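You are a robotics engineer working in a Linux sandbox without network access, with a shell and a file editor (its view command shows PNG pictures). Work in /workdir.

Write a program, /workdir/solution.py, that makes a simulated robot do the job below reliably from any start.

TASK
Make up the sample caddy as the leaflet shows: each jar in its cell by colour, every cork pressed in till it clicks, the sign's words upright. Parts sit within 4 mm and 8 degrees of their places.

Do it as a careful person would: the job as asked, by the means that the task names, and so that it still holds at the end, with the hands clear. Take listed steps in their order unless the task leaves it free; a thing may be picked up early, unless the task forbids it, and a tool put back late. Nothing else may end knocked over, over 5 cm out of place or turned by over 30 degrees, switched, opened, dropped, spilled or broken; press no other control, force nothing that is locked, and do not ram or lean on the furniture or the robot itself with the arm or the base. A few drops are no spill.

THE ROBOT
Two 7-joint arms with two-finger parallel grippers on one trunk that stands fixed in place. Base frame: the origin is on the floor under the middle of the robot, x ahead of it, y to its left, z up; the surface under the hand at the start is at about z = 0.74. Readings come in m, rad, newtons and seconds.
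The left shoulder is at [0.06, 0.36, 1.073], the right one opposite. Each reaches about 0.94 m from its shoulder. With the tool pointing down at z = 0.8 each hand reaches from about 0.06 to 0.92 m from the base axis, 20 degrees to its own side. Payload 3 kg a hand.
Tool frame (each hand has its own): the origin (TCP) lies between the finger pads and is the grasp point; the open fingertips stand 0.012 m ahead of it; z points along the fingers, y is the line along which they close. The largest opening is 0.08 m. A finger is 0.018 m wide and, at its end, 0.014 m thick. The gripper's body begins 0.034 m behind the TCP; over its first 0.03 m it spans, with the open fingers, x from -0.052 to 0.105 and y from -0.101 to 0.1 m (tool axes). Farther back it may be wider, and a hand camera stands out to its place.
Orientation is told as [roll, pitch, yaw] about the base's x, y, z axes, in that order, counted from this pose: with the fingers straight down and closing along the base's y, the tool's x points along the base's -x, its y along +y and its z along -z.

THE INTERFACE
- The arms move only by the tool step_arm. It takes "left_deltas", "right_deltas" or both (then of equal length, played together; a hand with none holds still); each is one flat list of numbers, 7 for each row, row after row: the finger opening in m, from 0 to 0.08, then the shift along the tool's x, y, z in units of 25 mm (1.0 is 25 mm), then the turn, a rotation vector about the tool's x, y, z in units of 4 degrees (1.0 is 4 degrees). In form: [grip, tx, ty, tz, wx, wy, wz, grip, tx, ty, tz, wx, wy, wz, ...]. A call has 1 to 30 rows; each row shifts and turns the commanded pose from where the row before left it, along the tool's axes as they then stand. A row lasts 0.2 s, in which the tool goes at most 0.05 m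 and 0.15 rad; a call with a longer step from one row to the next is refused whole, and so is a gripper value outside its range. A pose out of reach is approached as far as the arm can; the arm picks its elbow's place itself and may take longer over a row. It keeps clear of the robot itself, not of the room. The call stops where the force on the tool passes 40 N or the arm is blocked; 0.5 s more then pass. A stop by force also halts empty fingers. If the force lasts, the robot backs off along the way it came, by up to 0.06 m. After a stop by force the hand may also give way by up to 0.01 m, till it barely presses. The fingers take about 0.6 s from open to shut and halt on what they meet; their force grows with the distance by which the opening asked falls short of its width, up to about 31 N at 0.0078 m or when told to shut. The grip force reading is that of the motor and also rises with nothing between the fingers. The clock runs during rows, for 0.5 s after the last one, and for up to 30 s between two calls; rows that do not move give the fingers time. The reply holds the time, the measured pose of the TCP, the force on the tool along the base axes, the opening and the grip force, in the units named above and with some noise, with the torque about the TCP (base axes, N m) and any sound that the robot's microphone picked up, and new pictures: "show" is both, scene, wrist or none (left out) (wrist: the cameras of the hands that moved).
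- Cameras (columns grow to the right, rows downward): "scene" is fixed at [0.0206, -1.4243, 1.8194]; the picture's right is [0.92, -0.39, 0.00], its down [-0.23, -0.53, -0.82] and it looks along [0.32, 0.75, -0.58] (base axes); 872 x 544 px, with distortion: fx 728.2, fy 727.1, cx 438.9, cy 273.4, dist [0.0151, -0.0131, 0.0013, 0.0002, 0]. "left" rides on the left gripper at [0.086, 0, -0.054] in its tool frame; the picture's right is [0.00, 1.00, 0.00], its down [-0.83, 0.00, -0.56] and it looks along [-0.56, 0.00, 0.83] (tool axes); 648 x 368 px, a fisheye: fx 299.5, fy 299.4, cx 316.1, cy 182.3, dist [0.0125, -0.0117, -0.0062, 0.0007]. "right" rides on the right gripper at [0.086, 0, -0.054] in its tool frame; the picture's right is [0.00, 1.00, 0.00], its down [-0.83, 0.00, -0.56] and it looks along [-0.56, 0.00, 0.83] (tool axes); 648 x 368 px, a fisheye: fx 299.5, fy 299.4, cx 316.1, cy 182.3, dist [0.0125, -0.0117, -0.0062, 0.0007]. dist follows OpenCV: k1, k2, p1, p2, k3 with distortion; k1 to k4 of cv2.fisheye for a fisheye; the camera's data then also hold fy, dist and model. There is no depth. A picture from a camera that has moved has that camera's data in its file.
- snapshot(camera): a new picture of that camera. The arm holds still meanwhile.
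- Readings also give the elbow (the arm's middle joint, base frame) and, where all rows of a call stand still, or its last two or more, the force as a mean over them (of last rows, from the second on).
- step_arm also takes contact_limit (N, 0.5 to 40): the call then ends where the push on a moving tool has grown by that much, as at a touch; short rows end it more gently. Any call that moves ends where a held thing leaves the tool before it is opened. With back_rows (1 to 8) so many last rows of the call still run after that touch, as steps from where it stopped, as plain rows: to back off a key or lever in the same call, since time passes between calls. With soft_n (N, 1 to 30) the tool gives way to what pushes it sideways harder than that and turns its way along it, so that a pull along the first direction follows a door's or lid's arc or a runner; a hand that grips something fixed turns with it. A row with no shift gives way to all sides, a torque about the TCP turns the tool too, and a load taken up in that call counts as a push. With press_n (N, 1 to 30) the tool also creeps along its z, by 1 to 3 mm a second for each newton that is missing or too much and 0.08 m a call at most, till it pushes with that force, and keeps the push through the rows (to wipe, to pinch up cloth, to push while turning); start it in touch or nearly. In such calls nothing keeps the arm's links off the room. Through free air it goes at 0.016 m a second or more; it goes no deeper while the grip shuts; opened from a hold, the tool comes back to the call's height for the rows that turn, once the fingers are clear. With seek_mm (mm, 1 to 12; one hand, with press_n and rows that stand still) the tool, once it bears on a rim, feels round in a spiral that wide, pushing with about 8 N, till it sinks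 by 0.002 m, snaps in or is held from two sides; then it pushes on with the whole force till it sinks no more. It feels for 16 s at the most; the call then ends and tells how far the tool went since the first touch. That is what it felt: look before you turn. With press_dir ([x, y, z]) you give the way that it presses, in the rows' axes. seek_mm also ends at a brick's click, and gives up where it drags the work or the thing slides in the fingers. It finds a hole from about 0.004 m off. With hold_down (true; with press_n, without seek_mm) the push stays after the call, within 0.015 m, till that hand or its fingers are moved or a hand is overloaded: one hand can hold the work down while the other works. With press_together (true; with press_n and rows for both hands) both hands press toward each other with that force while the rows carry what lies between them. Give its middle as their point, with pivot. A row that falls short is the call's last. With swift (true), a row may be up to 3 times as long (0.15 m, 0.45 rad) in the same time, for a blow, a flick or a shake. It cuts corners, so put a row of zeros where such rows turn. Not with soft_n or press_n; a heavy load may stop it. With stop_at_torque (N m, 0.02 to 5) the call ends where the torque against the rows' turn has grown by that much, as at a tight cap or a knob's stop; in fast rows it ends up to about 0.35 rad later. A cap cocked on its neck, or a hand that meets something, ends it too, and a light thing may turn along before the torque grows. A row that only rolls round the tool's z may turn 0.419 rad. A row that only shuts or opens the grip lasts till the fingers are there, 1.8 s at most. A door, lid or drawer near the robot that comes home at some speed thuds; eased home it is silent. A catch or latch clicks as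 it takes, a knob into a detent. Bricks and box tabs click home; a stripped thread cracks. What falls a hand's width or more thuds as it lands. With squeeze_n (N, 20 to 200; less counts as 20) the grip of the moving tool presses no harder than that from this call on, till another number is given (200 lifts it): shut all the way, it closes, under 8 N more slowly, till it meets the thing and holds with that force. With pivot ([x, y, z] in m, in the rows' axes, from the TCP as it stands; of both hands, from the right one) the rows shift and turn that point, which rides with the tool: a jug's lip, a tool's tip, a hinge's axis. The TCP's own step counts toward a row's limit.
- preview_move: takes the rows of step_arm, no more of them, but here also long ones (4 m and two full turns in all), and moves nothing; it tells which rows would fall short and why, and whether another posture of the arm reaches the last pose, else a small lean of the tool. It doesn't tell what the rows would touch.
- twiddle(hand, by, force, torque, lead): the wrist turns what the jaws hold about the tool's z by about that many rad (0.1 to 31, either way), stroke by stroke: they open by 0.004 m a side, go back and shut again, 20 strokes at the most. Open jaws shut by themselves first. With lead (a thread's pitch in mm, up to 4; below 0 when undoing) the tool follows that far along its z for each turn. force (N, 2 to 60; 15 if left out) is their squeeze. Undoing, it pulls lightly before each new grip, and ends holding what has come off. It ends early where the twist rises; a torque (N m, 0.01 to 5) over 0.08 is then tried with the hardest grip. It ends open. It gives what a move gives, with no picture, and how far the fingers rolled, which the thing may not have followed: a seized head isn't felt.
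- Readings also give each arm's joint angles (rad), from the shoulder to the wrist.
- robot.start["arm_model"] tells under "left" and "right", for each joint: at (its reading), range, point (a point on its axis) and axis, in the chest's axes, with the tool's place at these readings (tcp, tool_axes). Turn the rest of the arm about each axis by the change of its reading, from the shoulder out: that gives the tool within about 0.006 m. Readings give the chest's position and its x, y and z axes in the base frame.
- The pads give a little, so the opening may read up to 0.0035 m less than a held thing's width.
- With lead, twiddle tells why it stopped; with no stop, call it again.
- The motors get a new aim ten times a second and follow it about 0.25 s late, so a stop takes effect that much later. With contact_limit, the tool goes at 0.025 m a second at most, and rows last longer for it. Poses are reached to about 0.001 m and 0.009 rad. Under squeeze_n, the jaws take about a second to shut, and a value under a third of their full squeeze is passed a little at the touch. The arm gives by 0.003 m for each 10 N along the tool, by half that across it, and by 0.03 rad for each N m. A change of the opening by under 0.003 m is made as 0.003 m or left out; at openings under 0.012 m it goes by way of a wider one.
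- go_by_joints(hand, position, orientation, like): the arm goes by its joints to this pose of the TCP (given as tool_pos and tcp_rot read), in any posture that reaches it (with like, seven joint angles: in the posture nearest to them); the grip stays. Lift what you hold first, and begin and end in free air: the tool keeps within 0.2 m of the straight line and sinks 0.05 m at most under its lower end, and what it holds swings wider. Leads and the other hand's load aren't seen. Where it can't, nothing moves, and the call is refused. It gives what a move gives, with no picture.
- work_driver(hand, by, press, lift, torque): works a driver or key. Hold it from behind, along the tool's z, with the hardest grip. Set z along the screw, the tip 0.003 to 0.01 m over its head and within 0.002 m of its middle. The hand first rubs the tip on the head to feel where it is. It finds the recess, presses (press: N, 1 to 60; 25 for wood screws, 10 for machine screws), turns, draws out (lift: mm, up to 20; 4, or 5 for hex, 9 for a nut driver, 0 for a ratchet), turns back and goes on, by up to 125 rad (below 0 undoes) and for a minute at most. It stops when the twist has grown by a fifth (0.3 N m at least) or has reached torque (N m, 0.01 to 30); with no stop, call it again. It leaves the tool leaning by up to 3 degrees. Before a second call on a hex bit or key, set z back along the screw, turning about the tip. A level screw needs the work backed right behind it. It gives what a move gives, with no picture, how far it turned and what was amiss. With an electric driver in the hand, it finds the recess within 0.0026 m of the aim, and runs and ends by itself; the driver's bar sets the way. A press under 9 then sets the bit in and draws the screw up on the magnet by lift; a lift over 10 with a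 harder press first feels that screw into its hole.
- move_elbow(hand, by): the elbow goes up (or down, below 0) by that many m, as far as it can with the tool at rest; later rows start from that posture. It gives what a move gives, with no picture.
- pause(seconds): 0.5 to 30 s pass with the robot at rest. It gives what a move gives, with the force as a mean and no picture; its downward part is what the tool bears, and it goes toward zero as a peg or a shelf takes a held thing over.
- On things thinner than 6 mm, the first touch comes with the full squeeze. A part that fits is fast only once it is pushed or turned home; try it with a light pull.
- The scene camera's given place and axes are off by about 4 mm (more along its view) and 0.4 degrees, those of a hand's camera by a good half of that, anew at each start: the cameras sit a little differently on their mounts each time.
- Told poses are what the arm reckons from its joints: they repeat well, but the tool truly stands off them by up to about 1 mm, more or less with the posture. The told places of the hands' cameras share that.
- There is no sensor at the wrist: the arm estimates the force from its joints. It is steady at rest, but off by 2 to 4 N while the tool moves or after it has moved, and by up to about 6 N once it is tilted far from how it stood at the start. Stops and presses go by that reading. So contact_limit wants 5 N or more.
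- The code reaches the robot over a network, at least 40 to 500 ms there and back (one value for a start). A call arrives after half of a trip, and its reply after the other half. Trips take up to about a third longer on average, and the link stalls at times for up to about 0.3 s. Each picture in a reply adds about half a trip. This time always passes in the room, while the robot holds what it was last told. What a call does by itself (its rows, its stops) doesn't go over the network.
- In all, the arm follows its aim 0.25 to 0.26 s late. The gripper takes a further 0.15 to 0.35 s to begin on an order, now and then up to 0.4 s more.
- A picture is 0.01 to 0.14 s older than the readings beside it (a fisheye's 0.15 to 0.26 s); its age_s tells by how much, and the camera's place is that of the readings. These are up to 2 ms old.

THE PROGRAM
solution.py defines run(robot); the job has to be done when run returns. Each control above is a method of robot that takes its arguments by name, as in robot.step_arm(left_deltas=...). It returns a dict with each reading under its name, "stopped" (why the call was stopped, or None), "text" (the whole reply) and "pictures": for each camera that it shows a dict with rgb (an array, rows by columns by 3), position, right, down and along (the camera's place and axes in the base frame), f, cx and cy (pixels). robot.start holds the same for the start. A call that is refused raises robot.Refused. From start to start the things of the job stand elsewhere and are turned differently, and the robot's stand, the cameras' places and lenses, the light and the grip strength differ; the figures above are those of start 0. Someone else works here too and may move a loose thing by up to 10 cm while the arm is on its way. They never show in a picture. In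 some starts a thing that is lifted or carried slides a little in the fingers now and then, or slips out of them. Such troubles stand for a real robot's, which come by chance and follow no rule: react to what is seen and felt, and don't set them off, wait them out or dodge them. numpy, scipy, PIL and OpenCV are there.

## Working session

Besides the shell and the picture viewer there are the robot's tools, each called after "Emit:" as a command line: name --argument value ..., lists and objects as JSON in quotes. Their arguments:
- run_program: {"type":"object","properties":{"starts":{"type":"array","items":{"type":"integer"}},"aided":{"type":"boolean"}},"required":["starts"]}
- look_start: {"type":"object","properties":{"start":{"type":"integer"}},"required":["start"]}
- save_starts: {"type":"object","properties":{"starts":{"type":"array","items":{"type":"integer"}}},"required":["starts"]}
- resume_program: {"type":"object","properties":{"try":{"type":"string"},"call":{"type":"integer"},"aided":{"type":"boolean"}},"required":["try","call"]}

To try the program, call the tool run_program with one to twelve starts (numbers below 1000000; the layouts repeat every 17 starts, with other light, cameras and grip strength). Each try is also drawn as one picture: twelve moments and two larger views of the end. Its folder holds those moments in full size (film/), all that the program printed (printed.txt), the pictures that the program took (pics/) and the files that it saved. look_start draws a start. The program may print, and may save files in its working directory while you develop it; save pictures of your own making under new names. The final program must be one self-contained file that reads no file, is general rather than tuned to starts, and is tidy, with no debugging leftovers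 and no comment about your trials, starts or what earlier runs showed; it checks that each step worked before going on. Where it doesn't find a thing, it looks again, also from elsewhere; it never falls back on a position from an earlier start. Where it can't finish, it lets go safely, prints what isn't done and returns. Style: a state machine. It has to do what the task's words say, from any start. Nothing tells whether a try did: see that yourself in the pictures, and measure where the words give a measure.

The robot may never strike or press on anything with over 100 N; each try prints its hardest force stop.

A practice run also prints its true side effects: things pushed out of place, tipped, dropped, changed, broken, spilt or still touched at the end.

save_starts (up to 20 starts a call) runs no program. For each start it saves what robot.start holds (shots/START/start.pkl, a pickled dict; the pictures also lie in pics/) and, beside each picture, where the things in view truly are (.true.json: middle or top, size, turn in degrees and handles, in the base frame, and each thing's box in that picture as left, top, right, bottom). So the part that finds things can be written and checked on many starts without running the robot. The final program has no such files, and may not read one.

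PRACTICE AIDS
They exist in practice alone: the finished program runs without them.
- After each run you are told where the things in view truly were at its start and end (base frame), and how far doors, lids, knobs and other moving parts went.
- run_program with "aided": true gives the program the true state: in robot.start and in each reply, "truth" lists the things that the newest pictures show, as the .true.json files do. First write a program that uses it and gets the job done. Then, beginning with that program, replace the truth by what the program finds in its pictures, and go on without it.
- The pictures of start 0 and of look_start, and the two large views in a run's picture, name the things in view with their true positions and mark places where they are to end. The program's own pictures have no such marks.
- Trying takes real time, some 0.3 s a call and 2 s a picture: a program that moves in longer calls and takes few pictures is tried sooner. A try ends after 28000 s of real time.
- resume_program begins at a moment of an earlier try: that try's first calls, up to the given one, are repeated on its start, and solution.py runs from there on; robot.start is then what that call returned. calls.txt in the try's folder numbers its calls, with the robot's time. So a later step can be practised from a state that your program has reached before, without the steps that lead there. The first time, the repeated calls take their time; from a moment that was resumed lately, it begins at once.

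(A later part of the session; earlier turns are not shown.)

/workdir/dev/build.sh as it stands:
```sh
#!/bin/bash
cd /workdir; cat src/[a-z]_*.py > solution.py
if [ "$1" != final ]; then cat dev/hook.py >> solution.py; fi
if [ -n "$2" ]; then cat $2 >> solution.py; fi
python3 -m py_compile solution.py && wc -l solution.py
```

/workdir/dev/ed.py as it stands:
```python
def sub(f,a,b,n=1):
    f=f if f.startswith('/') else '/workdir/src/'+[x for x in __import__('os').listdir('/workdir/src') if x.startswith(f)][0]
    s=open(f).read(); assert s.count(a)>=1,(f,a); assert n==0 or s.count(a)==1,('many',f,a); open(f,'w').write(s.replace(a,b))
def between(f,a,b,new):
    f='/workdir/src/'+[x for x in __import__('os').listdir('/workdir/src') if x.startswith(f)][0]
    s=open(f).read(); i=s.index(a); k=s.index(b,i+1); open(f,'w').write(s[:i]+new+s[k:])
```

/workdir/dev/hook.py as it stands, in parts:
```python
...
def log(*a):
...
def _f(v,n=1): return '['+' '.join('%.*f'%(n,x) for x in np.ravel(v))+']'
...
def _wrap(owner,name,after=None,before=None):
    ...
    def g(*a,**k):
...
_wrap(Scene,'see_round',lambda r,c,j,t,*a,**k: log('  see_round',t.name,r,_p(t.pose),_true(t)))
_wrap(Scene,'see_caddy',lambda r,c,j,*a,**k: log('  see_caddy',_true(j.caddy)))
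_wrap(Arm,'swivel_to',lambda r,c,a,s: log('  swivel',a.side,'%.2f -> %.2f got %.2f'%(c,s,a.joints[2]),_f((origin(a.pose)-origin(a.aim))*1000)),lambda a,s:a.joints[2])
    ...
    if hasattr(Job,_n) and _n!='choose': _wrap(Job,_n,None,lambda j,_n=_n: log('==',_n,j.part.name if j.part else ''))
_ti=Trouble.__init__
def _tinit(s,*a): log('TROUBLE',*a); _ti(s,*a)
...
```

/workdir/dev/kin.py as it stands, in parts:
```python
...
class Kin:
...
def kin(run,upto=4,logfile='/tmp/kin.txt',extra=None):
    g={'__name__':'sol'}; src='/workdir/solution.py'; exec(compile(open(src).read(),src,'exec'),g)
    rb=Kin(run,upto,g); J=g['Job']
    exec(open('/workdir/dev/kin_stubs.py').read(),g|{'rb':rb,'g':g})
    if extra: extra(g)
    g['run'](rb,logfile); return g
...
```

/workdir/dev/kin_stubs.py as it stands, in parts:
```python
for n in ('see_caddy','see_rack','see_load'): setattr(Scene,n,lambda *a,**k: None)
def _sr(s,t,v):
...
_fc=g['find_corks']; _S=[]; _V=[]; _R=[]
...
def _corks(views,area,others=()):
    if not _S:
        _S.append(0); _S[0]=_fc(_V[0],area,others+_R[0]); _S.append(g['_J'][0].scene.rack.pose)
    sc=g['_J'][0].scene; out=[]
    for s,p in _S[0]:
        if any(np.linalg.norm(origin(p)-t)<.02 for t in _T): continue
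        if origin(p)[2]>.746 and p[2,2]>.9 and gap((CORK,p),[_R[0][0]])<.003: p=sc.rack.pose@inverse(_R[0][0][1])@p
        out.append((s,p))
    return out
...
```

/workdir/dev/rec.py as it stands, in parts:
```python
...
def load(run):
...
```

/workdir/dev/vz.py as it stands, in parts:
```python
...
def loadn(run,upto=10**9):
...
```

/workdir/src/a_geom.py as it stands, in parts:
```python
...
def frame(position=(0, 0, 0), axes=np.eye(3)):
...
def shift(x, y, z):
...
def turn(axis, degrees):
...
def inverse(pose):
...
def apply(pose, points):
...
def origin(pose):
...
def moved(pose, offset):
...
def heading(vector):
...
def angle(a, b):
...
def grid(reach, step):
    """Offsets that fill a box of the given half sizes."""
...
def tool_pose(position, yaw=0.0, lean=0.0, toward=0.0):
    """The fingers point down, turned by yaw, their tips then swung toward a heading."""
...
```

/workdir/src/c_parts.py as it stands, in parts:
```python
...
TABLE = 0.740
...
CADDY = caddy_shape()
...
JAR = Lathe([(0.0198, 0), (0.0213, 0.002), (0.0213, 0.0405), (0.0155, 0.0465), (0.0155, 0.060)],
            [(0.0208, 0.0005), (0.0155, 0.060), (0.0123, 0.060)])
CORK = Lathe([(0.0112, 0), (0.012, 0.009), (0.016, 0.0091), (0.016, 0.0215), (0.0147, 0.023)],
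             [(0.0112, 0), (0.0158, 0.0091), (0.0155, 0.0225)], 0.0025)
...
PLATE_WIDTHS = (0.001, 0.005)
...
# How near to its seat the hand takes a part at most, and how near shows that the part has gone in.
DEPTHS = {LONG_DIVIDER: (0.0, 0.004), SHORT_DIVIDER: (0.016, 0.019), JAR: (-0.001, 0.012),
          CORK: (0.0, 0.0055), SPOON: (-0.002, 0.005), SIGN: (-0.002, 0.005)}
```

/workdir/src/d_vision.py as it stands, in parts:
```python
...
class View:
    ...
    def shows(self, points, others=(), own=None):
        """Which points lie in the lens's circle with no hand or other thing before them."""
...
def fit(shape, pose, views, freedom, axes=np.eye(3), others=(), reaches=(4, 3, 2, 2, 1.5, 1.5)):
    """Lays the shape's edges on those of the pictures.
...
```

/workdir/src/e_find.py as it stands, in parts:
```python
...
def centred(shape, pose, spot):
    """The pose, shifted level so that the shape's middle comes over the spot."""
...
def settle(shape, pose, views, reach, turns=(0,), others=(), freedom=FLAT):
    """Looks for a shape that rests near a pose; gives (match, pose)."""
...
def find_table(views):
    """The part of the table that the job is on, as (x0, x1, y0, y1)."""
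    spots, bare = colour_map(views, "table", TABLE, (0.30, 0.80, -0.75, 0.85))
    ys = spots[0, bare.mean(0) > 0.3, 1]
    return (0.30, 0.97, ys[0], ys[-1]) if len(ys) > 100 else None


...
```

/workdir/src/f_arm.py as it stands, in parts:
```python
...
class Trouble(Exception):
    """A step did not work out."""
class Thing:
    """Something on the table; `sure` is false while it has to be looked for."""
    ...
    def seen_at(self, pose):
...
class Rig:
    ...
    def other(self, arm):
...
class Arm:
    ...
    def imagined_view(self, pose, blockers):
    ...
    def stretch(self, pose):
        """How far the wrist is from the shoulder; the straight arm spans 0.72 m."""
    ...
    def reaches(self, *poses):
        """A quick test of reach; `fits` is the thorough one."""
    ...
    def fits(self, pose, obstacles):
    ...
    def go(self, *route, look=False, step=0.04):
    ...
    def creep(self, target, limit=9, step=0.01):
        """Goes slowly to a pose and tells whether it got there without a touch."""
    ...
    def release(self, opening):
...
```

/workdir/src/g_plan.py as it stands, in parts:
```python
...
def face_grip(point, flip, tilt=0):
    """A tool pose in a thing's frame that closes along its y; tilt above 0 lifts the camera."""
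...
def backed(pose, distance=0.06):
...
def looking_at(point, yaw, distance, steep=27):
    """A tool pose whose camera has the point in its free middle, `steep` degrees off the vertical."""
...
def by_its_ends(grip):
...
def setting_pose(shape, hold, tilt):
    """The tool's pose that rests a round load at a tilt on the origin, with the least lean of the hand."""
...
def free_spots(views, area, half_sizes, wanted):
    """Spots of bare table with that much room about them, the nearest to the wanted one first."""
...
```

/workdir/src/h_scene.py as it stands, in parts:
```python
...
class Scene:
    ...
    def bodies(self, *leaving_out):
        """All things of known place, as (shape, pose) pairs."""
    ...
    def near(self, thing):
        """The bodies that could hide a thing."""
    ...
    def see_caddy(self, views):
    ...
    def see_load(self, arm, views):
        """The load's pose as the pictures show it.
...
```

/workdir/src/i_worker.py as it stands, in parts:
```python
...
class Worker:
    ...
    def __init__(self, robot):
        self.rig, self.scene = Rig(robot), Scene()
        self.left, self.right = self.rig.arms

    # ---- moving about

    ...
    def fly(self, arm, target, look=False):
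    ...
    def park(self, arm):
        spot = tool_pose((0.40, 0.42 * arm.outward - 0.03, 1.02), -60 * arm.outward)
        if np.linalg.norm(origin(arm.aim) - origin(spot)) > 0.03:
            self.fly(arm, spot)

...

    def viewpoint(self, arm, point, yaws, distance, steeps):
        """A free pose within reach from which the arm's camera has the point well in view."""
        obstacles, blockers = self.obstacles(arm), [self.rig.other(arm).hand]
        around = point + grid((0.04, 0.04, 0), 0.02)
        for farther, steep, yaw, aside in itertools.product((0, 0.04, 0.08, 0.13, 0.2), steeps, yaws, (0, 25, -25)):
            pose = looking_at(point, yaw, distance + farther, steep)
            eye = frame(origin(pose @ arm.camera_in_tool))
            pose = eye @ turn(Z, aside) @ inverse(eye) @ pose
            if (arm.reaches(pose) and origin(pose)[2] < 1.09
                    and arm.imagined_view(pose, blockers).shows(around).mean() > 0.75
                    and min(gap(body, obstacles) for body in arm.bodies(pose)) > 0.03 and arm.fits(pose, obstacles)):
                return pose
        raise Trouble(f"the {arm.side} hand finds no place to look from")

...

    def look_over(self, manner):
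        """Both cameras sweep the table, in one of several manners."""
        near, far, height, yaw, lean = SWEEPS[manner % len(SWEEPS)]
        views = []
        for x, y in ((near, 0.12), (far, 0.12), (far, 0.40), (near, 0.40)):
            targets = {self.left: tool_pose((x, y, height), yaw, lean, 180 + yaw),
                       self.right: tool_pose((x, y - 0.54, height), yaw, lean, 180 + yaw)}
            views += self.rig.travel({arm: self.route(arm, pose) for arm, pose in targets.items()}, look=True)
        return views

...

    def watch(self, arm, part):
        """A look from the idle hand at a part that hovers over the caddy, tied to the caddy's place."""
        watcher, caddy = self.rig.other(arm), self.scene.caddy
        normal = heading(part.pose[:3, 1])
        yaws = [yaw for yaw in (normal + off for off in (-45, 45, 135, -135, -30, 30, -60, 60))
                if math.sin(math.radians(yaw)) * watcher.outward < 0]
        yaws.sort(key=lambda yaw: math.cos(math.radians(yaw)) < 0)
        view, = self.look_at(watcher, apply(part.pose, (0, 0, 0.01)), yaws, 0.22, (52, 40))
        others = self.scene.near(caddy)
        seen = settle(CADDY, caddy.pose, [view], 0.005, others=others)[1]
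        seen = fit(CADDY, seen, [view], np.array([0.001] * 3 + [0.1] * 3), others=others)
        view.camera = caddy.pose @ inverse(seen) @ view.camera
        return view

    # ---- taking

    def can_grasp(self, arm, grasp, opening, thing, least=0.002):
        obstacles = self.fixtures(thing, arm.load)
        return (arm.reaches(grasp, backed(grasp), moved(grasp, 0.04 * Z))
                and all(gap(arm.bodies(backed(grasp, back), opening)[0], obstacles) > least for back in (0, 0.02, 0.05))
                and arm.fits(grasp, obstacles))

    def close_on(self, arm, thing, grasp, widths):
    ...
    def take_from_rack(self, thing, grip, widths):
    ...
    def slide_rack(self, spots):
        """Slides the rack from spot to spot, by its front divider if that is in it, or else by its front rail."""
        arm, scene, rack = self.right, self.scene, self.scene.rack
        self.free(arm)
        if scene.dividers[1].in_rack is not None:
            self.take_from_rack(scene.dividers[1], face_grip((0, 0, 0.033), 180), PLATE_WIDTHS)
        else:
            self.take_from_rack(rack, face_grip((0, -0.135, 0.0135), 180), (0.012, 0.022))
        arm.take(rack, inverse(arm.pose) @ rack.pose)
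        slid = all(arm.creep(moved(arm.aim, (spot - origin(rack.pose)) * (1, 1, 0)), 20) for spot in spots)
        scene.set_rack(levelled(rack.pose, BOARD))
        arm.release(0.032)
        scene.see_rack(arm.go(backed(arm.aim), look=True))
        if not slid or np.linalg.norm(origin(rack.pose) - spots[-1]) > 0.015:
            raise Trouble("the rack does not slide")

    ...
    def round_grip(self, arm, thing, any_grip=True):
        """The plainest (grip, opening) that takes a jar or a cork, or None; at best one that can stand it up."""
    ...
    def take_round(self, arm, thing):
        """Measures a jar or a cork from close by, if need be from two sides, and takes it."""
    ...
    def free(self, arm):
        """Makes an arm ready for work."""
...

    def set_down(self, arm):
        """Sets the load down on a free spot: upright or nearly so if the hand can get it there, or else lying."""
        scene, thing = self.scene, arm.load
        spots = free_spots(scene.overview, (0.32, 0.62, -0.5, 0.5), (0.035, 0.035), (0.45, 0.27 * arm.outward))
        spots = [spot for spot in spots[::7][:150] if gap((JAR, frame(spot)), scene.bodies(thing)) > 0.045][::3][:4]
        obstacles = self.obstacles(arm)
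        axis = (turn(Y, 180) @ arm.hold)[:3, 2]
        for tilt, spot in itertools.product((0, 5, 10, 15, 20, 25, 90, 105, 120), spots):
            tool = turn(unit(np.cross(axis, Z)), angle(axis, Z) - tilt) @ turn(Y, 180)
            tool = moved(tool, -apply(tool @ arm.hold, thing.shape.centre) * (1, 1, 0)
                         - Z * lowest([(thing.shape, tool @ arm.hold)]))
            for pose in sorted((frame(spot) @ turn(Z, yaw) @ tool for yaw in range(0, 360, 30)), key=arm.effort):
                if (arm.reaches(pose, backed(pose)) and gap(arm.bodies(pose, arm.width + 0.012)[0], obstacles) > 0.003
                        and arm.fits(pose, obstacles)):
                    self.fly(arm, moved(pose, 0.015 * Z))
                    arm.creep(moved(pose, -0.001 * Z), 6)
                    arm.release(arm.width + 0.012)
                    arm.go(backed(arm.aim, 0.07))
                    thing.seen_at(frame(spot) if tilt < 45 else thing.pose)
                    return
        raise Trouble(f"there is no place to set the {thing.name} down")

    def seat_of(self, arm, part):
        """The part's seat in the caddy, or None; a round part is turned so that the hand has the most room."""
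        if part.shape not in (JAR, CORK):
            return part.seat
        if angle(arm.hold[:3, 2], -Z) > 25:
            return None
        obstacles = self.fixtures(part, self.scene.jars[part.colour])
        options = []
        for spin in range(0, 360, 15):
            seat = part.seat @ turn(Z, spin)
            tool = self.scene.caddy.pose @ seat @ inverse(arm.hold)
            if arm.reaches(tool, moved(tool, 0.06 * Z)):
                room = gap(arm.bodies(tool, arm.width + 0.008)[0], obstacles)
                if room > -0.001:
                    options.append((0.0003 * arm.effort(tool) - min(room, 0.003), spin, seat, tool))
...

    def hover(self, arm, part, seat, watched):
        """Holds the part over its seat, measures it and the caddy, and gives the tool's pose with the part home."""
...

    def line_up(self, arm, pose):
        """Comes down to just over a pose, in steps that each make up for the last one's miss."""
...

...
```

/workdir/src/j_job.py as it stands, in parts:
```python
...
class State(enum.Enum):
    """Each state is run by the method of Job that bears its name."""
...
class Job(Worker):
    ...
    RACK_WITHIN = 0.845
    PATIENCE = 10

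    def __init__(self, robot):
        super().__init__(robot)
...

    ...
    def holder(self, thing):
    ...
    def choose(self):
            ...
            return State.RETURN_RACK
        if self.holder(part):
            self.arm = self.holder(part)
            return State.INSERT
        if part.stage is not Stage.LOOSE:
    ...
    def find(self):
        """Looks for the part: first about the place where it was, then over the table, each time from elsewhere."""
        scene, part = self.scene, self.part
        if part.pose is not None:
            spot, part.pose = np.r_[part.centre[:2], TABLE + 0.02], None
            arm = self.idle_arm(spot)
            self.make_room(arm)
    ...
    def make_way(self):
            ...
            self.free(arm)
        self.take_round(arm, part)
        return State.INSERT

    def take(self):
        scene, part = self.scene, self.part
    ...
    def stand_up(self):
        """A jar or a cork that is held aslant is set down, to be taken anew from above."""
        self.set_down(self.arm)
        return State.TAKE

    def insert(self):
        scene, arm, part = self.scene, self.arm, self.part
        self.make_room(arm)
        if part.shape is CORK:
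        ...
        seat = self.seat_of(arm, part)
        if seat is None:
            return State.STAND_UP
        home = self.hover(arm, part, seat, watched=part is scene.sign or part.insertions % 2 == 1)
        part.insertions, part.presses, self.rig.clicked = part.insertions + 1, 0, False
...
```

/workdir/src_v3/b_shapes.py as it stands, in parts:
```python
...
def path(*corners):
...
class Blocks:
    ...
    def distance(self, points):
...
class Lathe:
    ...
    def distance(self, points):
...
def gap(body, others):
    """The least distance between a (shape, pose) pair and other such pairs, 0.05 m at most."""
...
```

```bash
cd /workdir; python3 dev/sumlog.py runs/014_start* | cut -c1-900
```

```text
### 014_start34 [469 1137.5 c120] EN
162 stand_up orange; 191 find c red; 279 ! insert c orange: the left hand finds no place to look from x11; 299 give_up c orange; 303 make_way c purple x11; 314 find c purple x8; 318 ! make_way c purple: a cork is out of reach x7; 335 ! make_way c purple: the cork is not where it was x3; 397 ! find c purple: the c purple is not found; 416 give_up c purple
### 014_start35 [3463 7745.4 c736] E
178 find c red x2; 193 ! take c red: the c red is not where it was; 220 ! insert c yellow: the left hand finds no place to look from x5; 248 stand_up c green; 273 ! take c blue: the c blue offers no grip; 310 ! insert c orange: the right hand finds no place to look from x11; 330 give_up c orange; 334 make_way c purple; 355 find c purple x8; 363 stand_up c purple x285; 1375 ! take c purple: the c purple is not where it was x3; 1673 ! take c purple: the c purple did not come between the fingers x4; 1756 ! take c purple: the c purple offers no grip
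### 014_start38 [406 932.2 c40] END
123 stand_up red x2; 135 ! take red: the red is not where it was; 136 find red; 223 find c red; 242 ! insert c red: the left hand finds no place to look from x5; 287 ! insert c green: the left hand finds no place to look from; 325 ! insert c orange: the left hand finds no place to look from x11; 345 give_up c orange
### 014_start40 [422 998.6 c47] END
49 ! insert long div: the long divider does not go in; 51 ! insert long div: the left hand finds no place to look from x10; 69 give_up long divider; 92 ! press first short div: the first short divider is not home x3; 171 ! take yellow: the yellow is not where it was x11; 172 find yellow x10; 211 give_up yellow; 236 ! take orange: the orange is not where it was; 237 find orange; 263 find c red; 299 ! insert c green: the left hand finds no place to look from x11; 319 give_up c green; 363 ! insert c purple: the left hand finds no place to look from x11; 383 give_up c purple
### 014_start41 [537 1351.8 c132] EN
188 find c red x8; 189 ! find c red: stopped in row 10 (left hand): the arm was blocked; the comman; 190 ! find c red: stopped in row 5 (left hand): the arm was blocked (forearm on ; 193 ! find c red: stopped in row 5 (left hand): the arm was blocked; the command x5; 224 ! insert c red: the left hand finds no place to look from x4; 230 give_up c red; 240 ! insert c yellow: the left hand finds no place to look from; 259 ! insert c green: the left hand finds no place to look from x11; 279 give_up c green; 288 ! insert c blue: the left hand finds no place to look from x10; 328 ! insert c orange: the left hand finds no place to look from x11; 348 give_up c orange; 354 make_way c purple x8; 356 ! make_way c purple: a cork is out of reach x6; 357 find c purple x10; 370 ! make_way c purple: the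 cork is not where it was; 388 ! find c purple: the c purple is not found x2; 472 ! make_way c purple:
### 014_start42 [373 847.4 c38] END
76 ! insert first short div: the left hand finds no place to look from; 194 find c red; 303 stand_up c purple x2
### 014_start44 [531 1379.5 c149] EN
133 ! insert green: the green has slipped out of the fingers; 134 find green; 189 find c red; 225 stand_up c yellow; 234 ! insert c yellow: the left hand finds no place to look from x5; 263 ! insert c green: the left hand finds no place to look from x11; 283 give_up c green; 295 ! insert c blue: the left hand finds no place to look from x7; 322 make_way c orange x2; 324 ! make_way c orange: a cork is out of reach; 333 stand_up c orange; 344 ! insert c orange: the left hand finds no place to look from x4; 364 find c purple x11; 368 make_way c purple x9; 370 ! make_way c purple: a cork is out of reach x9; 433 ! find c purple: the c purple is not found x2; 497 give_up c purple
### 014_start45 [574 1481.3 c60] END
90 ! insert second short div: the second short divider has slipped out of the fingers; 91 find second short divider x10; 93 ! find second short div: the second short divider is not found x10; 186 give_up second short divider; 243 ! insert orange: the orange has slipped out of the fingers; 244 find orange x10; 246 ! find orange: the orange is not found x6; 255 ! take orange: the orange is not where it was x2; 256 ! find orange: the left hand finds no place to look from x2; 324 give_up orange; 329 ! insert purple: the purple has slipped out of the fingers; 330 find purple x10; 332 ! take purple: the purple is out of reach x10; 350 give_up purple; 350 find c red; 386 ! insert c yellow: the left hand finds no place to look from; 422 ! insert c blue: the left hand finds no place to look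 from x11; 442 give_up c blue; 483 ! return_rack : the rack did not come between the fingers x11
### 014_start46 [446 1266.1 c193] EN
97 ! insert second short div: the left hand finds no place to look from; 193 find c red; 212 ! insert c red: the left hand finds no place to look from x11; 232 give_up c red; 241 ! insert c yellow: the c yellow has slipped out of the fingers; 242 find c yellow; 249 ! insert c yellow: the left hand finds no place to look from x10; 267 give_up c yellow; 272 ! take c green: the c green is not where it was x11; 273 find c green x10; 312 give_up c green; 313 ! take c blue: the c blue is not where it was x4; 314 find c blue x4; 349 ! take c orange: the c orange is not where it was x2; 350 find c orange x2; 361 ! insert c orange: the left hand finds no place to look from x9; 377 give_up c orange; 382 ! take c purple: the c purple is not where it was; 383 find c purple
### 014_start47 [256 555.9 c29] END
63 ! insert first short div: the left hand finds no place to look from x11; 83 give_up first short divider; 193 find c red; 229 ! insert c yellow: the left hand finds no place to look from x11; 249 give_up c yellow; 249 ! give_up c yellow: there is no place to set the c yellow down; 256 ! finish c yellow: there is no place to set the c yellow down
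### 014_start48 [619 1748.8 c223] EN
83 ! insert second short div: the left hand finds no place to look from x11; 103 give_up second short divider; 153 find blue; 193 find c red; 213 ! insert c red: the left hand finds no place to look from x11; 233 give_up c red; 242 ! insert c yellow: the left hand finds no place to look from x11; 262 give_up c yellow; 283 find c blue x9; 290 ! find c blue: the c blue is not found x5; 319 ! take c blue: the c blue is not where it was x3; 389 ! take c orange: the c orange is not where it was x4; 390 find c orange x10; 392 ! find c orange: the c orange is not found x7; 476 give_up c orange; 476 find c purple x11; 480 ! find c purple: the c purple is not found x9; 509 ! take c purple: the c purple is not where it was x2; 577 give_up c purple
### 014_start49 [767 1893.2 c104] EN
185 find c red; 209 ! insert c red: the left hand finds no place to look from x3; 232 ! insert c yellow: the left hand finds no place to look from x11; 252 give_up c yellow; 313 stand_up c purple x30; 685 ! take c purple: the c purple is not where it was; 686 find c purple; 703 ! insert c purple: the left hand finds no place to look from x10; 721 give_up c purple
```

```bash
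cd /workdir; grep -n -A12 "^\[188 .*== find" runs/014_start41/log.txt | cut -c1-330 | head -30; grep -n -B8 -m1 "out of reach" runs/014_start45/log.txt | cut -c1-200;  grep -n -B10 -m1 "rack did not" runs/014_start45/log.txt | cut -c1-200
```

```text
382:[188 421.5 c14] == find cork of the red jar
383-[188 421.5 c14]   > pass_sign
384-[189 425.0 c14]   play l 11   [393.7 311.7 981.9] err [0.0 0.0 0.0] [0.00 0.00 0.00] w 80.1 F [-0.8, -1.0, 1.2] j3 -0.6 
385-[189 425.0 c14]     TEXT ['the left forearm leant on something, up to 24 N', 'stopped in row 10 (left hand): the arm was blocked;']
386-[189 425.0 c14] TROUBLE stopped in row 10 (left hand): the arm was blocked; the commanded pose is now the measured one
387-[189 425.0 c14] == recover cork of the red jar
388-[189 425.0 c14] == find cork of the red jar
389-[189 425.0 c14]   > pass_sign
390-[190 427.4 c14]   play l 5   [397.6 358.4 1004.8] err [0.0 0.0 0.0] [0.00 0.00 0.00] w 80.1 F [-1.1, -1.1, 0.8] j3 -0.6 
391-[190 427.4 c14]     TEXT ['the left forearm leant on something, up to 32 N', 'stopped in row 5 (left hand): the arm was blocked (forearm on something outside);']
392-[190 427.4 c14] TROUBLE stopped in row 5 (left hand): the arm was blocked (forearm on something outside); the commanded pose is now the measured one
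393-[190 427.4 c14] == recover cork of the red jar
394-[190 427.4 c14] == find cork of the red jar
575-[329 821.7 c24] TROUBLE the purple jar has slipped out of the fingers
576-[329 821.7 c24] == recover purple jar
577-[330 824.5 c24]   play l 6  {'contact_limit': 25} [770.2 174.3 953.9] err [-0.2 -0.2 -0.1] [-0.00 0.08 -0.17] w 0.0 F [2.3, -0.7, -1.0] j3 0.2 
578-[330 824.5 c24] == find purple jar
579-[331 826.9 c24]   play l 4 L  [748.6 204.5 946.3] err [-0.1 -0.5 -0.3] [0.03 -0.05 -0.12] w 79.8 F [0.4, -0.5, -0.1] j3 0.2 
580-[332 830.7 c24]   play l 14 L  [737.3 158.6 946.4] err [0.5 -0.8 -0.2] [-0.18 0.11 -0.13] w 79.8 F [0.8, -0.5, -0.3] j3 -0.0 
581-[332 830.7 c24]     round 0.55 [901.0 13.0 761.2] tilt 88.9 yaw -140.6
582-[332 830.7 c24] == take purple jar
583:[332 830.7 c24] TROUBLE the purple jar is out of reach
995-[477 1211.1 c44]   play l 9   [398.0 390.8 1019.4] err [0.0 0.0 0.0] [-0.11 -0.26 -0.10] w 80.1 F [1.7, -0.4, -0.1] j3 -0.5 
996-[478 1215.4 c44]   play r 13 L  [688.9 -225.1 883.3] err [0.0 0.0 0.0] [-0.17 0.23 -0.40] w 32.2 F [-0.8, 0.5, -1.1] j3 -0.2 
997-[478 1215.4 c44]     settle 0.80 [829.9 -223.6 748.0] tilt 0.0 yaw -90.0 moved [-1.6 -0.5 0.0]
998-[479 1219.6 c44]   play r 15 L  [695.1 -223.5 820.9] err [0.2 0.2 -0.6] [0.00 0.00 0.00] w 32.2 F [-1.6, -1.1, -0.2] j3 0.1 
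999-[479 1219.6 c44]     settle 0.64 [829.8 -223.8 748.0] tilt 0.0 yaw -90.2 moved [-0.1 -0.3 0.0]
1000-[480 1220.9 c44]   play r 1   [695.3 -223.4 791.3] err [0.5 -0.1 -0.2] [0.11 -0.00 0.22] w 32.2 F [-1.0, 1.8, 0.0] j3 0.1 
1001-[481 1222.9 c44]   play r 4  {'contact_limit': 9} [695.9 -223.3 772.3] err [1.1 0.0 -0.1] [0.34 -0.12 0.10] w 32.2 F [-1.7, 0.7, -1.4] j3 0.1 
1002-[481 1222.9 c44]     TEXT ['stopped in row 4 (right hand): TOUCH']
1003-[482 1223.9 c44]   play r 1   [695.0 -222.9 772.4] err [0.2 0.4 0.0] [0.34 -0.23 0.10] w 32.2 F [-1.1, 1.5, 0.7] j3 0.1 
1004-[483 1225.8 c44]   play r 2   [695.4 -222.4 831.5] err [0.6 0.9 -0.9] [0.17 0.11 0.22] w 32.2 F [-1.5, -1.2, -0.7] j3 0.1 
1005:[483 1225.8 c44] TROUBLE the rack did not come between the fingers
```

```bash
cd /workdir; python3 - <<'EOF'
exec(open('/workdir/dev/vz.py').read())
L=loadn('014_start41',191)
for i in range(185,191): r=L[i][2]; print(i,L[i][0],np.round(r['left_tool_pos'],3),np.round(r['left_tcp_rot'],2),r['left_joint angles'],r['left_elbow'],r['stopped'] and r['stopped'][:150])
L=loadn('014_start45',335)
for t in L[331][2]['truth']: print(t['name'],t['centre'],t['tilt'],t['yaw'])
EOF
```

```text
185 step_arm [0.38  0.087 0.814] [-0.   -0.01 -0.78] [1.061, 0.216, -0.305, 2.653, 0.244, 0.276, -0.251] [0.152, 0.2461, 1.365] stopped in row 5 (left hand): the force on the tool changed by as much as was asked; the commanded pose now lies on the row's line, as far along as th
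186 step_arm [0.38  0.087 0.814] [-0.   -0.01 -0.78] [1.061, 0.216, -0.305, 2.653, 0.244, 0.276, -0.251] [0.152, 0.2461, 1.365] None
187 step_arm [0.38  0.088 0.863] [ 0.   -0.01 -0.78] [1.107, 0.045, -0.393, 2.676, 0.045, 0.41, -0.108] [0.1289, 0.2931, 1.385] None
188 step_arm [0.385 0.081 0.882] [-0.  -0.  -0.7] [1.105, 0.012, -0.394, 2.641, 0.014, 0.487, 0.003] [0.124, 0.3029, 1.388] None
189 step_arm [0.394 0.312 0.982] [-0.   -0.01 -0.96] [0.66, -0.618, -0.565, 2.834, -0.4, 0.883, -0.511] [-0.0131, 0.4719, 1.371] stopped in row 10 (left hand): the arm was blocked; the commanded pose is now the measured one
190 step_arm [0.398 0.358 1.005] [-0.   -0.   -1.01] [0.534, -0.665, -0.553, 2.796, -0.396, 0.972, -0.696] [-0.0379, 0.469, 1.3649] stopped in row 5 (left hand): the arm was blocked (forearm on something outside); the commanded pose is now the measured one
sample caddy [0.411, 0.021, 0.762] 0 -90.0
long divider [0.403, 0.038, 0.774] 0 -90.0
short divider [0.715, -0.205, 0.758] 62 -90.0
short divider [0.403, 0.062, 0.774] 0 -180.0
sample jar [0.428, 0.087, 0.784] 0 -122.0
sample jar [0.428, 0.038, 0.784] 0 133.0
sample jar [0.427, -0.011, 0.784] 0 -162.0
sample jar [0.878, -0.008, 0.762] 90 131.0
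sample jar [0.316, 0.363, 0.762] 90 155.0
sample jar [0.379, -0.012, 0.784] 0 83.0
sample spoon [0.783, -0.373, 0.802] 0 -89.0
header sign [0.399, -0.452, 0.965] 30 -120.0
cork stopper [0.72, -0.403, 0.759] 0 70.0
cork stopper [0.515, -0.225, 0.751] 0 116.0
cork stopper [0.794, -0.471, 0.751] 0 -32.0
cork stopper [0.568, 0.123, 0.751] 0 167.0
```

```bash
cd /workdir; cat > /tmp/e11.py <<'EOF'
import sys; sys.path.insert(0,'/workdir/dev')
from ed import *
sub('e_','return (0.30, 0.97, ys[0], ys[-1])','return (0.24, 1.0, ys[0], ys[-1])')
sub('i_','tool_pose((0.40, 0.42 * arm.outward - 0.03, 1.02), -60 * arm.outward)','tool_pose((0.47, 0.41 * arm.outward - 0.04, 1.02), -60 * arm.outward)')
between('i_','    def viewpoint(','    def look_over(','''    def viewpoint(self, arm, point, yaws, distance, steeps=(27, 40, 52, 10, -10)):
        """A free pose within reach from which the arm's camera has the point well in view, or None."""
        obstacles, blockers = self.obstacles(arm), [self.rig.other(arm).hand]
        around = point + grid((0.04, 0.04, 0), 0.02)
        for farther, steep, yaw, aside in itertools.product((0, 0.04, 0.08, 0.13, 0.2), steeps, yaws, (0, 25, -25)):
            pose = looking_at(point, yaw, distance + farther, steep)
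            eye = frame(origin(pose @ arm.camera_in_tool))
            pose = eye @ turn(Z, aside) @ inverse(eye) @ pose
            if (arm.reaches(pose) and arm.stretch(pose) < 0.70 and origin(pose)[2] < 1.09
                    and arm.imagined_view(pose, blockers).shows(around).mean() > 0.75
                    and min(gap(body, obstacles) for body in arm.bodies(pose)) > 0.03 and arm.fits(pose, obstacles)):
                return pose
        return None

    def look_at(self, arm, point, yaws=(0, 30, -30), distance=0.2):
        """A look at a point, toward one of the given headings or else toward any."""
        for headings in (yaws, range(0, 360, 30)):
            pose = self.viewpoint(arm, point, headings, distance)
            if pose is not None:
                return self.fly(arm, pose, look=True)
        raise Trouble(f"the {arm.side} hand finds no place to look from")

    def look_about(self, arm, point, distance=0.27):
        """Two looks at a point from different sides."""
        toward = heading(point - arm.shoulder)
        return [view for side in (-1, 1)
                for view in self.look_at(arm, point, [toward + side * off for off in (40, 25, 10, 70)], distance)]

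''')
between('i_','    def watch(','    # ---- taking','''    def watch(self, arm, part):
        """A look from the idle hand, if it is free to, at a part over the caddy; tied to the caddy's place."""
        watcher, caddy = self.rig.other(arm), self.scene.caddy
        normal = heading(part.pose[:3, 1])
        yaws = [yaw for yaw in (normal + off for off in (-45, 45, 135, -135, -30, 30, -60, 60))
                if math.sin(math.radians(yaw)) * watcher.outward < 0]
        yaws.sort(key=lambda yaw: math.cos(math.radians(yaw)) < 0)
        pose = None if watcher.load else self.viewpoint(watcher, apply(part.pose, (0, 0, 0.01)), yaws, 0.22, (52, 40))
        if pose is None:
            return []
        view, = self.fly(watcher, pose, look=True)
        others = self.scene.near(caddy)
        seen = settle(CADDY, caddy.pose, [view], 0.005, others=others)[1]
        seen = fit(CADDY, seen, [view], np.array([0.001] * 3 + [0.1] * 3), others=others)
        view.camera = caddy.pose @ inverse(seen) @ view.camera
        return [view]

''')
between('i_','    def hover(','    def line_up','''    def hover(self, arm, part, seat):
        """Holds the part over its seat, measures it and the caddy, and gives the tool's pose with the part home."""
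        scene = self.scene
        views = self.fly(arm, scene.caddy.pose @ shift(0, 0, part.entry + 0.03) @ seat @ inverse(arm.hold), look=True)
        scene.see_caddy(views)
        if part is scene.sign:
            views += self.watch(arm, part)
        arm.take(part, inverse(arm.pose) @ scene.see_load(arm, views))
        return scene.caddy.pose @ seat @ inverse(arm.hold)

''')
sub('j_',"home = self.hover(arm, part, seat, watched=part is scene.sign or part.insertions % 2 == 1)","home = self.hover(arm, part, seat)")
between('i_','    def set_down(','    def seat_of','''    def set_down(self, arm):
        """Sets the load down on a free spot: upright or nearly so if the hand can get it there, or else lying."""
        scene, thing = self.scene, arm.load
        spots = free_spots(scene.overview, (0.32, 0.66, -0.55, 0.55), (0.035, 0.035), (0.45, 0.27 * arm.outward))
        for shape, pose in scene.bodies(thing):
            spots = spots[shape.distance(apply(inverse(pose), spots)) > 0.06]
        obstacles = self.obstacles(arm)
        for tilt, spot in itertools.product(STANDING_TILTS + (90, 105, 120), spots[::25][:5]):
            tool = setting_pose(thing.shape, arm.hold, tilt)
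            for pose in sorted((frame(spot) @ turn(Z, yaw) @ tool for yaw in range(0, 360, 30)), key=arm.effort):
                if (arm.reaches(pose, backed(pose)) and gap(arm.bodies(pose, arm.width + 0.012)[0], obstacles) > 0.003
                        and arm.fits(pose, obstacles) and (tilt < 45 or self.can_right(arm, pose @ arm.hold))):
                    self.fly(arm, moved(pose, 0.015 * Z))
                    arm.creep(moved(pose, -0.001 * Z), 6)
                    arm.release(arm.width + 0.012)
                    arm.go(backed(arm.aim, 0.07))
                    thing.seen_at(frame(spot) if tilt < 45 else thing.pose)
                    return
        raise Trouble(f"there is no place to set the {thing.name} down")

    def can_right(self, arm, pose):
        """Whether the load, if it is round and laid down like this, can then be taken so as to stand it up."""
        shape = arm.load.shape
        return (shape not in (JAR, CORK) or angle(pose[:3, 2], Z) > 100
                or self.round_grip(arm, Thing(arm.load.name, shape, pose), any_grip=False) is not None)

''')
sub('j_','''        self.set_down(self.arm)
        return State.TAKE
''','''        self.set_down(self.arm)
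        self.part.set_downs += 1
        if self.part.set_downs > 3:
            raise Trouble(f"the {self.part.name} does not stand up")
        return State.TAKE
''')
sub('j_','''        self.take_round(arm, part)
        return State.INSERT

    def take(self)''','''        self.take_round(arm, part)
        return State.STAND_UP

    def take(self)''')
sub('j_','''            self.free(arm)
            self.take_round(arm, part)
        else:''','''            self.free(arm)
            self.take_round(arm, part)
            if angle(part.pose[:3, 2], Z) > 12:
                return State.STAND_UP
        else:''')
sub('j_','''        scene, part = self.scene, self.part
        if part.in_rack is not None:
            self.arm''','''        scene, part = self.scene, self.part
        part.insertions = 0
        if part.in_rack is not None:
            self.arm''')
sub('j_','''        if seat is None:
            return State.STAND_UP''','''        if seat is None or (part.shape in (JAR, CORK) and part.insertions > 1):
            return State.STAND_UP''')
sub('j_','''        if self.holder(part):
            self.arm = self.holder(part)
            return State.INSERT''','''        if self.rig.reply["time_s"] > self.TIME_LIMIT:
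            return State.GIVE_UP
        if self.holder(part):
            self.arm = self.holder(part)
            return State.INSERT''')
sub('j_','    PATIENCE = 10\n','    PATIENCE = 10\n    TIME_LIMIT = 3000\n')
sub('c_','LONG_DIVIDER: (0.0, 0.004)','LONG_DIVIDER: (0.0, 0.010)')
between('i_','''        if scene.dividers[1].in_rack is not None:''','''        arm.take(rack, inverse''','''        if scene.dividers[1].in_rack is not None:
            self.take_from_rack(scene.dividers[1], face_grip((0, 0, 0.033), 180), PLATE_WIDTHS)
        else:
            holds = [face_grip((x, y, 0.0135), 180) for x in (0, 0.05, -0.05) for y in (-0.135, -0.09)]
            holds = [grip for grip in holds if self.can_grasp(arm, rack.pose @ grip, 0.032, rack)] or holds
            self.rack_grips += 1
            self.take_from_rack(rack, holds[(self.rack_grips - 1) % len(holds)], (0.012, 0.022))
            self.rack_grips -= 1
''')
sub('i_','''by its front divider if that is in it, or else by its front rail."""''','''by its front divider if that is in it, or else by a rail."""''')
sub('i_','''        self.left, self.right = self.rig.arms
''','''        self.left, self.right = self.rig.arms
        self.rack_grips = 0
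''')
sub('/workdir/dev/hook.py','_ti=Trouble','Job.TIME_LIMIT=1700\n_ti=Trouble')
sub('/workdir/dev/hook.py',"_wrap(Scene,'see_caddy'","_wrap(Job,'cramped_grip',lambda r,c,j,arm,t: log('  cramped',r and ('lean %.0f>%.0f st %.3f open %.0f ends %d'%(angle((t.pose@r[0])[:3,2],-Z),heading((t.pose@r[0])[:3,2]),arm.stretch(t.pose@r[0]),r[1]*1000,by_its_ends(r[0])))))\n_wrap(Job,'way_for_rack',lambda r,c,j,*a: log('  way_for_rack',_f((r[-1]-origin(j.scene.rack.pose))*1000)))\n_wrap(Scene,'see_caddy'")
sub('/workdir/dev/kin_stubs.py',"for n in ('see_caddy','see_rack','see_load'): setattr(Scene,n,lambda *a,**k: None)","for n in ('see_caddy','see_rack'): setattr(Scene,n,lambda *a,**k: None)\nScene.see_load=lambda s,arm,v: arm.pose@arm.hold")
EOF
python3 /tmp/e11.py; bash dev/build.sh dev; python3 - <<'EOF'
import pickle; D=pickle.load(open('/workdir/dev/layouts.pkl','rb')); print(' '.join(D[k]['run'] for k in range(17)))
EOF
(time python3 dev/kin.py 014_start34 014_start44) > /tmp/k1.txt 2>&1 & (time python3 dev/kin.py 014_start41 014_start40) > /tmp/k2.txt 2>&1; wait; cat /tmp/k1.txt /tmp/k2.txt
```

```text
2165 solution.py
014_start34 014_start35 013_start2 013_start3 014_start38 011_start5 014_start40 014_start41 014_start42 011_start9 014_start44 014_start45 014_start46 014_start47 014_start48 014_start49 013_start16
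Giving up: the cork of the purple jar is not found.
Not done: cork of the purple jar
014_start34 [436 946.6 c54] END unreach 0 standups 1 swivels 5 makeway 0 done 16 troubles 11
Giving up: the cork of the orange jar is not found.
Giving up: the cork of the purple jar is not found.
Not done: cork of the orange jar, cork of the purple jar
014_start44 [531 1215.2 c101] END unreach 0 standups 2 swivels 4 makeway 1 done 15 troubles 22

real	2m36.556s
user	2m35.497s
sys	0m0.399s
014_start41 [376 778.5 c72] END unreach 0 standups 1 swivels 4 makeway 1 done 17 troubles 0
Giving up: the cork of the purple jar is not found.
Not done: cork of the purple jar
014_start40 [442 964.3 c60] END unreach 0 standups 2 swivels 4 makeway 0 done 16 troubles 11

real	2m14.257s
user	2m12.628s
sys	0m0.335s
```

```bash
cd /workdir; for r in 34 44 40; do grep -m6 "  cork 0" /tmp/kin_014_start$r.txt | cut -c1-120; echo; done; grep -A45 "== make_way" /tmp/kin_014_start41.txt | grep -v "settle\|see_" | cut -c1-110
```

```text
[202 430.7 c44]     cork 0.86 [456.3 -24.9 740.5] tilt 0.0 yaw -0.0
[202 430.7 c44]     cork 0.83 [816.7 -83.1 740.2] tilt 0.1 yaw 0.0
[202 430.7 c44]     cork 0.82 [629.3 -501.3 738.6] tilt 0.0 yaw -0.0
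[202 430.7 c44]     cork 0.80 [409.6 -384.2 739.5] tilt 0.0 yaw -0.0
[202 430.7 c44]     cork 0.68 [548.9 -189.5 747.1] tilt 0.0 yaw 0.0

[193 402.6 c45]     cork 0.88 [596.5 -42.8 738.2] tilt 0.0 yaw 0.0
[193 402.6 c45]     cork 0.68 [623.0 -170.3 749.1] tilt 0.0 yaw 0.0
[193 402.6 c45]     cork 0.62 [727.4 -337.4 749.0] tilt 0.0 yaw -0.0
[193 402.6 c45]     cork 0.61 [786.3 -443.4 749.9] tilt 59.9 yaw 163.5

[206 436.9 c48]     cork 0.87 [567.7 33.2 738.8] tilt 0.0 yaw -0.0
[206 436.9 c48]     cork 0.76 [490.9 -144.1 741.1] tilt 0.0 yaw -0.0
[206 436.9 c48]     cork 0.65 [578.1 -381.5 749.6] tilt 0.0 yaw -0.0
[206 436.9 c48]     cork 0.57 [704.0 -343.6 749.2] tilt 0.0 yaw -0.0
[206 436.9 c48]     cork 0.50 [906.0 -427.4 750.4] tilt 60.9 yaw 146.4

[271 558.6 c49] == make_way cork of the orange jar
[272 563.6 c50]   play r 19 L  [904.2 -407.6 864.5] err [0.0 -0.0 0.0] [-0.00 -0.00 0.00] w 80.0 F [-1.9, 1.3,
[273 567.2 c50]   play r 12 L  [900.1 -455.5 864.5] err [0.0 -0.0 -0.0] [0.00 -0.00 0.00] w 80.0 F [-1.9, 1.3,
[273 567.2 c53]   cramped None
[273 567.2 c56]   cramped lean 48>-8 st 0.714 open 43 ends 0
[273 567.2 c57]   way_for_rack [-40.0 80.0 0.0]
[273 567.2 c57]   > slide_rack
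[274 570.4 c57]   play r 10 L  [695.2 -273.1 885.7] err [0.0 -0.0 -0.0] [-0.00 -0.00 0.00] w 32.0 F [-1.9, 1.3
[275 574.6 c57]   play r 15 L  [700.0 -273.1 821.5] err [-0.0 0.0 0.0] [0.00 -0.00 -0.00] w 32.0 F [-1.9, 1.3,
[276 575.8 c57]   play r 1   [700.0 -273.1 791.5] err [0.0 -0.0 0.0] [0.00 -0.00 0.00] w 32.0 F [-1.9, 1.3, 1.
[277 577.6 c57]   play r 4  {'contact_limit': 9} [700.0 -273.1 761.5] err [0.0 0.0 0.0] [0.00 -0.00 0.00] w 32
[278 578.8 c57]   play r 1   [700.0 -273.1 761.5] err [0.0 0.0 0.0] [0.00 -0.00 0.00] w 17.0 F [-1.9, 1.3, 1.7
[279 581.6 c57]   play r 9  {'contact_limit': 20} [700.0 -193.1 761.5] err [0.0 0.0 -0.0] [0.00 -0.00 -0.00] w
[280 583.6 c57]   play r 5  {'contact_limit': 20} [660.0 -193.1 761.5] err [-0.0 0.0 0.0] [0.00 0.00 -0.00] w 
[281 584.8 c57]   play r 1   [660.0 -193.1 761.5] err [0.0 0.0 0.0] [0.00 0.00 -0.00] w 32.0 F [-1.9, 1.3, 1.7
[282 586.4 c57]   play r 2 L  [660.0 -193.1 821.5] err [0.0 0.0 -0.0] [-0.00 -0.00 -0.00] w 32.0 F [-1.9, 1.3,
[282 586.4 c57]   < slide_rack 
[282 586.4 c60]   cramped lean 50>-17 st 0.714 open 42 ends 0
[283 591.4 c60]   play r 19 L  [898.6 -419.8 799.8] err [-0.0 0.0 0.0] [0.00 0.00 0.00] w 80.0 F [-1.9, 1.3, 1
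[284 593.8 c61]   play r 6 L  [890.7 -446.7 826.5] err [0.0 0.0 -0.0] [-0.00 0.00 -0.00] w 80.0 F [-1.9, 1.3, 
[284 593.8 c64]   cramped lean 50>-17 st 0.714 open 42 ends 0
[285 596.2 c64]   play r 6 L  [898.6 -419.8 799.8] err [-0.0 -0.0 0.0] [0.00 0.00 0.00] w 80.0 F [-1.9, 1.3, 1
[286 597.4 c64]   play r 1   [920.7 -426.4 780.6] err [0.0 0.0 0.0] [0.00 0.00 0.00] w 41.6 F [-1.9, 1.3, 1.7]
[287 599.0 c64]   play r 3  {'contact_limit': 9} [942.7 -433.0 761.3] err [0.0 0.0 -0.0] [0.00 0.00 0.00] w 41
[288 600.2 c64]   play r 1   [942.7 -433.0 761.3] err [0.0 0.0 0.0] [0.00 0.00 0.00] w 30.0 F [-1.9, 1.3, 1.7]
[288 600.2 c64] == stand_up cork of the orange jar
[288 600.2 c64]   > set_down
[289 602.0 c65]   play r 4   [942.7 -433.0 912.7] err [0.0 0.0 -0.0] [0.00 -0.00 0.00] w 30.0 F [-1.9, 1.3, 1.
[290 603.5 c65]   swivel right 0.12 -> 0.00 got 0.00 [0.0 0.0 -0.0]
[291 608.1 c65]   play r 18   [431.0 -270.6 779.8] err [0.0 -0.0 0.0] [0.00 -0.00 0.00] w 30.0 F [-1.9, 1.3, 1
[292 609.5 c65]   play r 2  {'contact_limit': 6} [431.0 -270.6 763.8] err [0.0 0.0 0.0] [0.00 0.00 0.00] w 30.
[293 610.7 c65]   play r 1   [431.0 -270.6 763.8] err [0.0 0.0 0.0] [0.00 0.00 0.00] w 42.0 F [-1.9, 1.3, 1.7]
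[294 612.1 c65]   play r 2   [442.8 -277.4 832.5] err [0.0 -0.0 0.0] [-0.00 -0.00 0.00] w 42.0 F [-1.9, 1.3, 1
[294 612.1 c65]   < set_down 
[294 612.1 c65] == take cork of the orange jar
[295 616.9 c65]   play r 18 L  [430.0 -270.0 821.5] err [-0.0 0.0 0.0] [-0.00 -0.00 -0.00] w 80.0 F [-1.9, 1.3
[296 618.1 c65]   play r 1   [430.0 -270.0 791.5] err [0.0 0.0 0.0] [0.00 -0.00 0.00] w 47.9 F [-1.9, 1.3, 1.7
[297 619.9 c65]   play r 4  {'contact_limit': 9} [430.0 -270.0 761.5] err [0.0 0.0 0.0] [0.00 -0.00 0.00] w 47
[298 621.1 c65]   play r 1   [430.0 -270.0 761.5] err [0.0 0.0 0.0] [0.00 -0.00 0.00] w 30.0 F [-1.9, 1.3, 1.7
[298 621.1 c65] == insert cork of the orange jar
[299 622.9 c66]   play r 4   [430.0 -270.0 911.5] err [0.0 0.0 -0.0] [-0.00 -0.00 -0.00] w 30.0 F [-1.9, 1.3, 
[301 625.9 c66]   swivel right 0.60 -> 0.00 got -0.00 [0.0 0.0 -0.0]
[302 629.1 c66]   play r 10 L  [378.0 36.0 865.5] err [0.0 -0.0 -0.0] [0.00 -0.00 0.00] w 30.0 F [-1.9, 1.3, 1
[303 630.3 c66]   play r 1   [378.0 36.0 847.5] err [0.0 0.0 -0.0] [0.00 -0.00 -0.00] w 30.0 F [-1.9, 1.3, 1.7
[304 631.5 c66]   play r 1   [378.0 36.0 842.5] err [0.0 0.0 0.0] [0.00 -0.00 0.00] w 30.0 F [-1.9, 1.3, 1.7] 
[305 632.7 c66]   play r 1   [378.0 36.0 838.5] err [0.0 -0.0 0.0] [0.00 -0.00 0.00] w 30.0 F [-1.9, 1.3, 1.7]
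```

```bash
cd /workdir; python3 - <<'EOF'
import sys; sys.path.insert(0,'/workdir/dev')
from ed import *
sub('/workdir/dev/kin_stubs.py',"_S[0]=_fc(_V[0],area,others+_R[0]); _S.append","_S[0]=_fc(_V[0],area,others+_R[0]); _S[0]=_fill([c for c in _S[0] if c[0]>.48]); _S.append")
open('/workdir/dev/kin_stubs.py','a').write('''
def _ck(x,y,tilt,h):
    P=turn(Z,h)@turn(Y,tilt); P=moved(P,Z*(TABLE-apply(P,CORK.skin)[:,2].min())); return .7,centred(CORK,P,np.array([x,y,0]))
_X={'34':[_ck(.894,-.285,93,-2)],'44':[_ck(.925,-.237,0,0)],'41':[_ck(.944,-.431,93,-3)]}
def _fill(cs):
    ex=_X.get(rb.name[-2:],[]); cs=[c for c in cs if all(np.linalg.norm(origin(c[1])-origin(e[1]))>.04 for e in ex)]+ex
    g['log']('corks found',len(cs))
    return cs+[_ck(.36,-.25-.07*i,0,0) for i in range(6-len(cs))]
''')
sub('/workdir/dev/kin.py',"rb=Kin(run,upto,g); ","rb=Kin(run,upto,g); rb.name=run; ")
EOF
(python3 dev/kin.py 014_start34 013_start2 014_start38 011_start5 014_start42 014_start45 014_start47 014_start49) > /tmp/k1.txt 2>&1 & (python3 dev/kin.py 014_start44 014_start35 013_start3 014_start40 011_start9 014_start46 014_start48 013_start16) > /tmp/k2.txt 2>&1; wait; cat /tmp/k1.txt /tmp/k2.txt
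```

```text
Still running in the background as job /tmp/bash_jobs.1000/07e720947453 (pid 6453).
```

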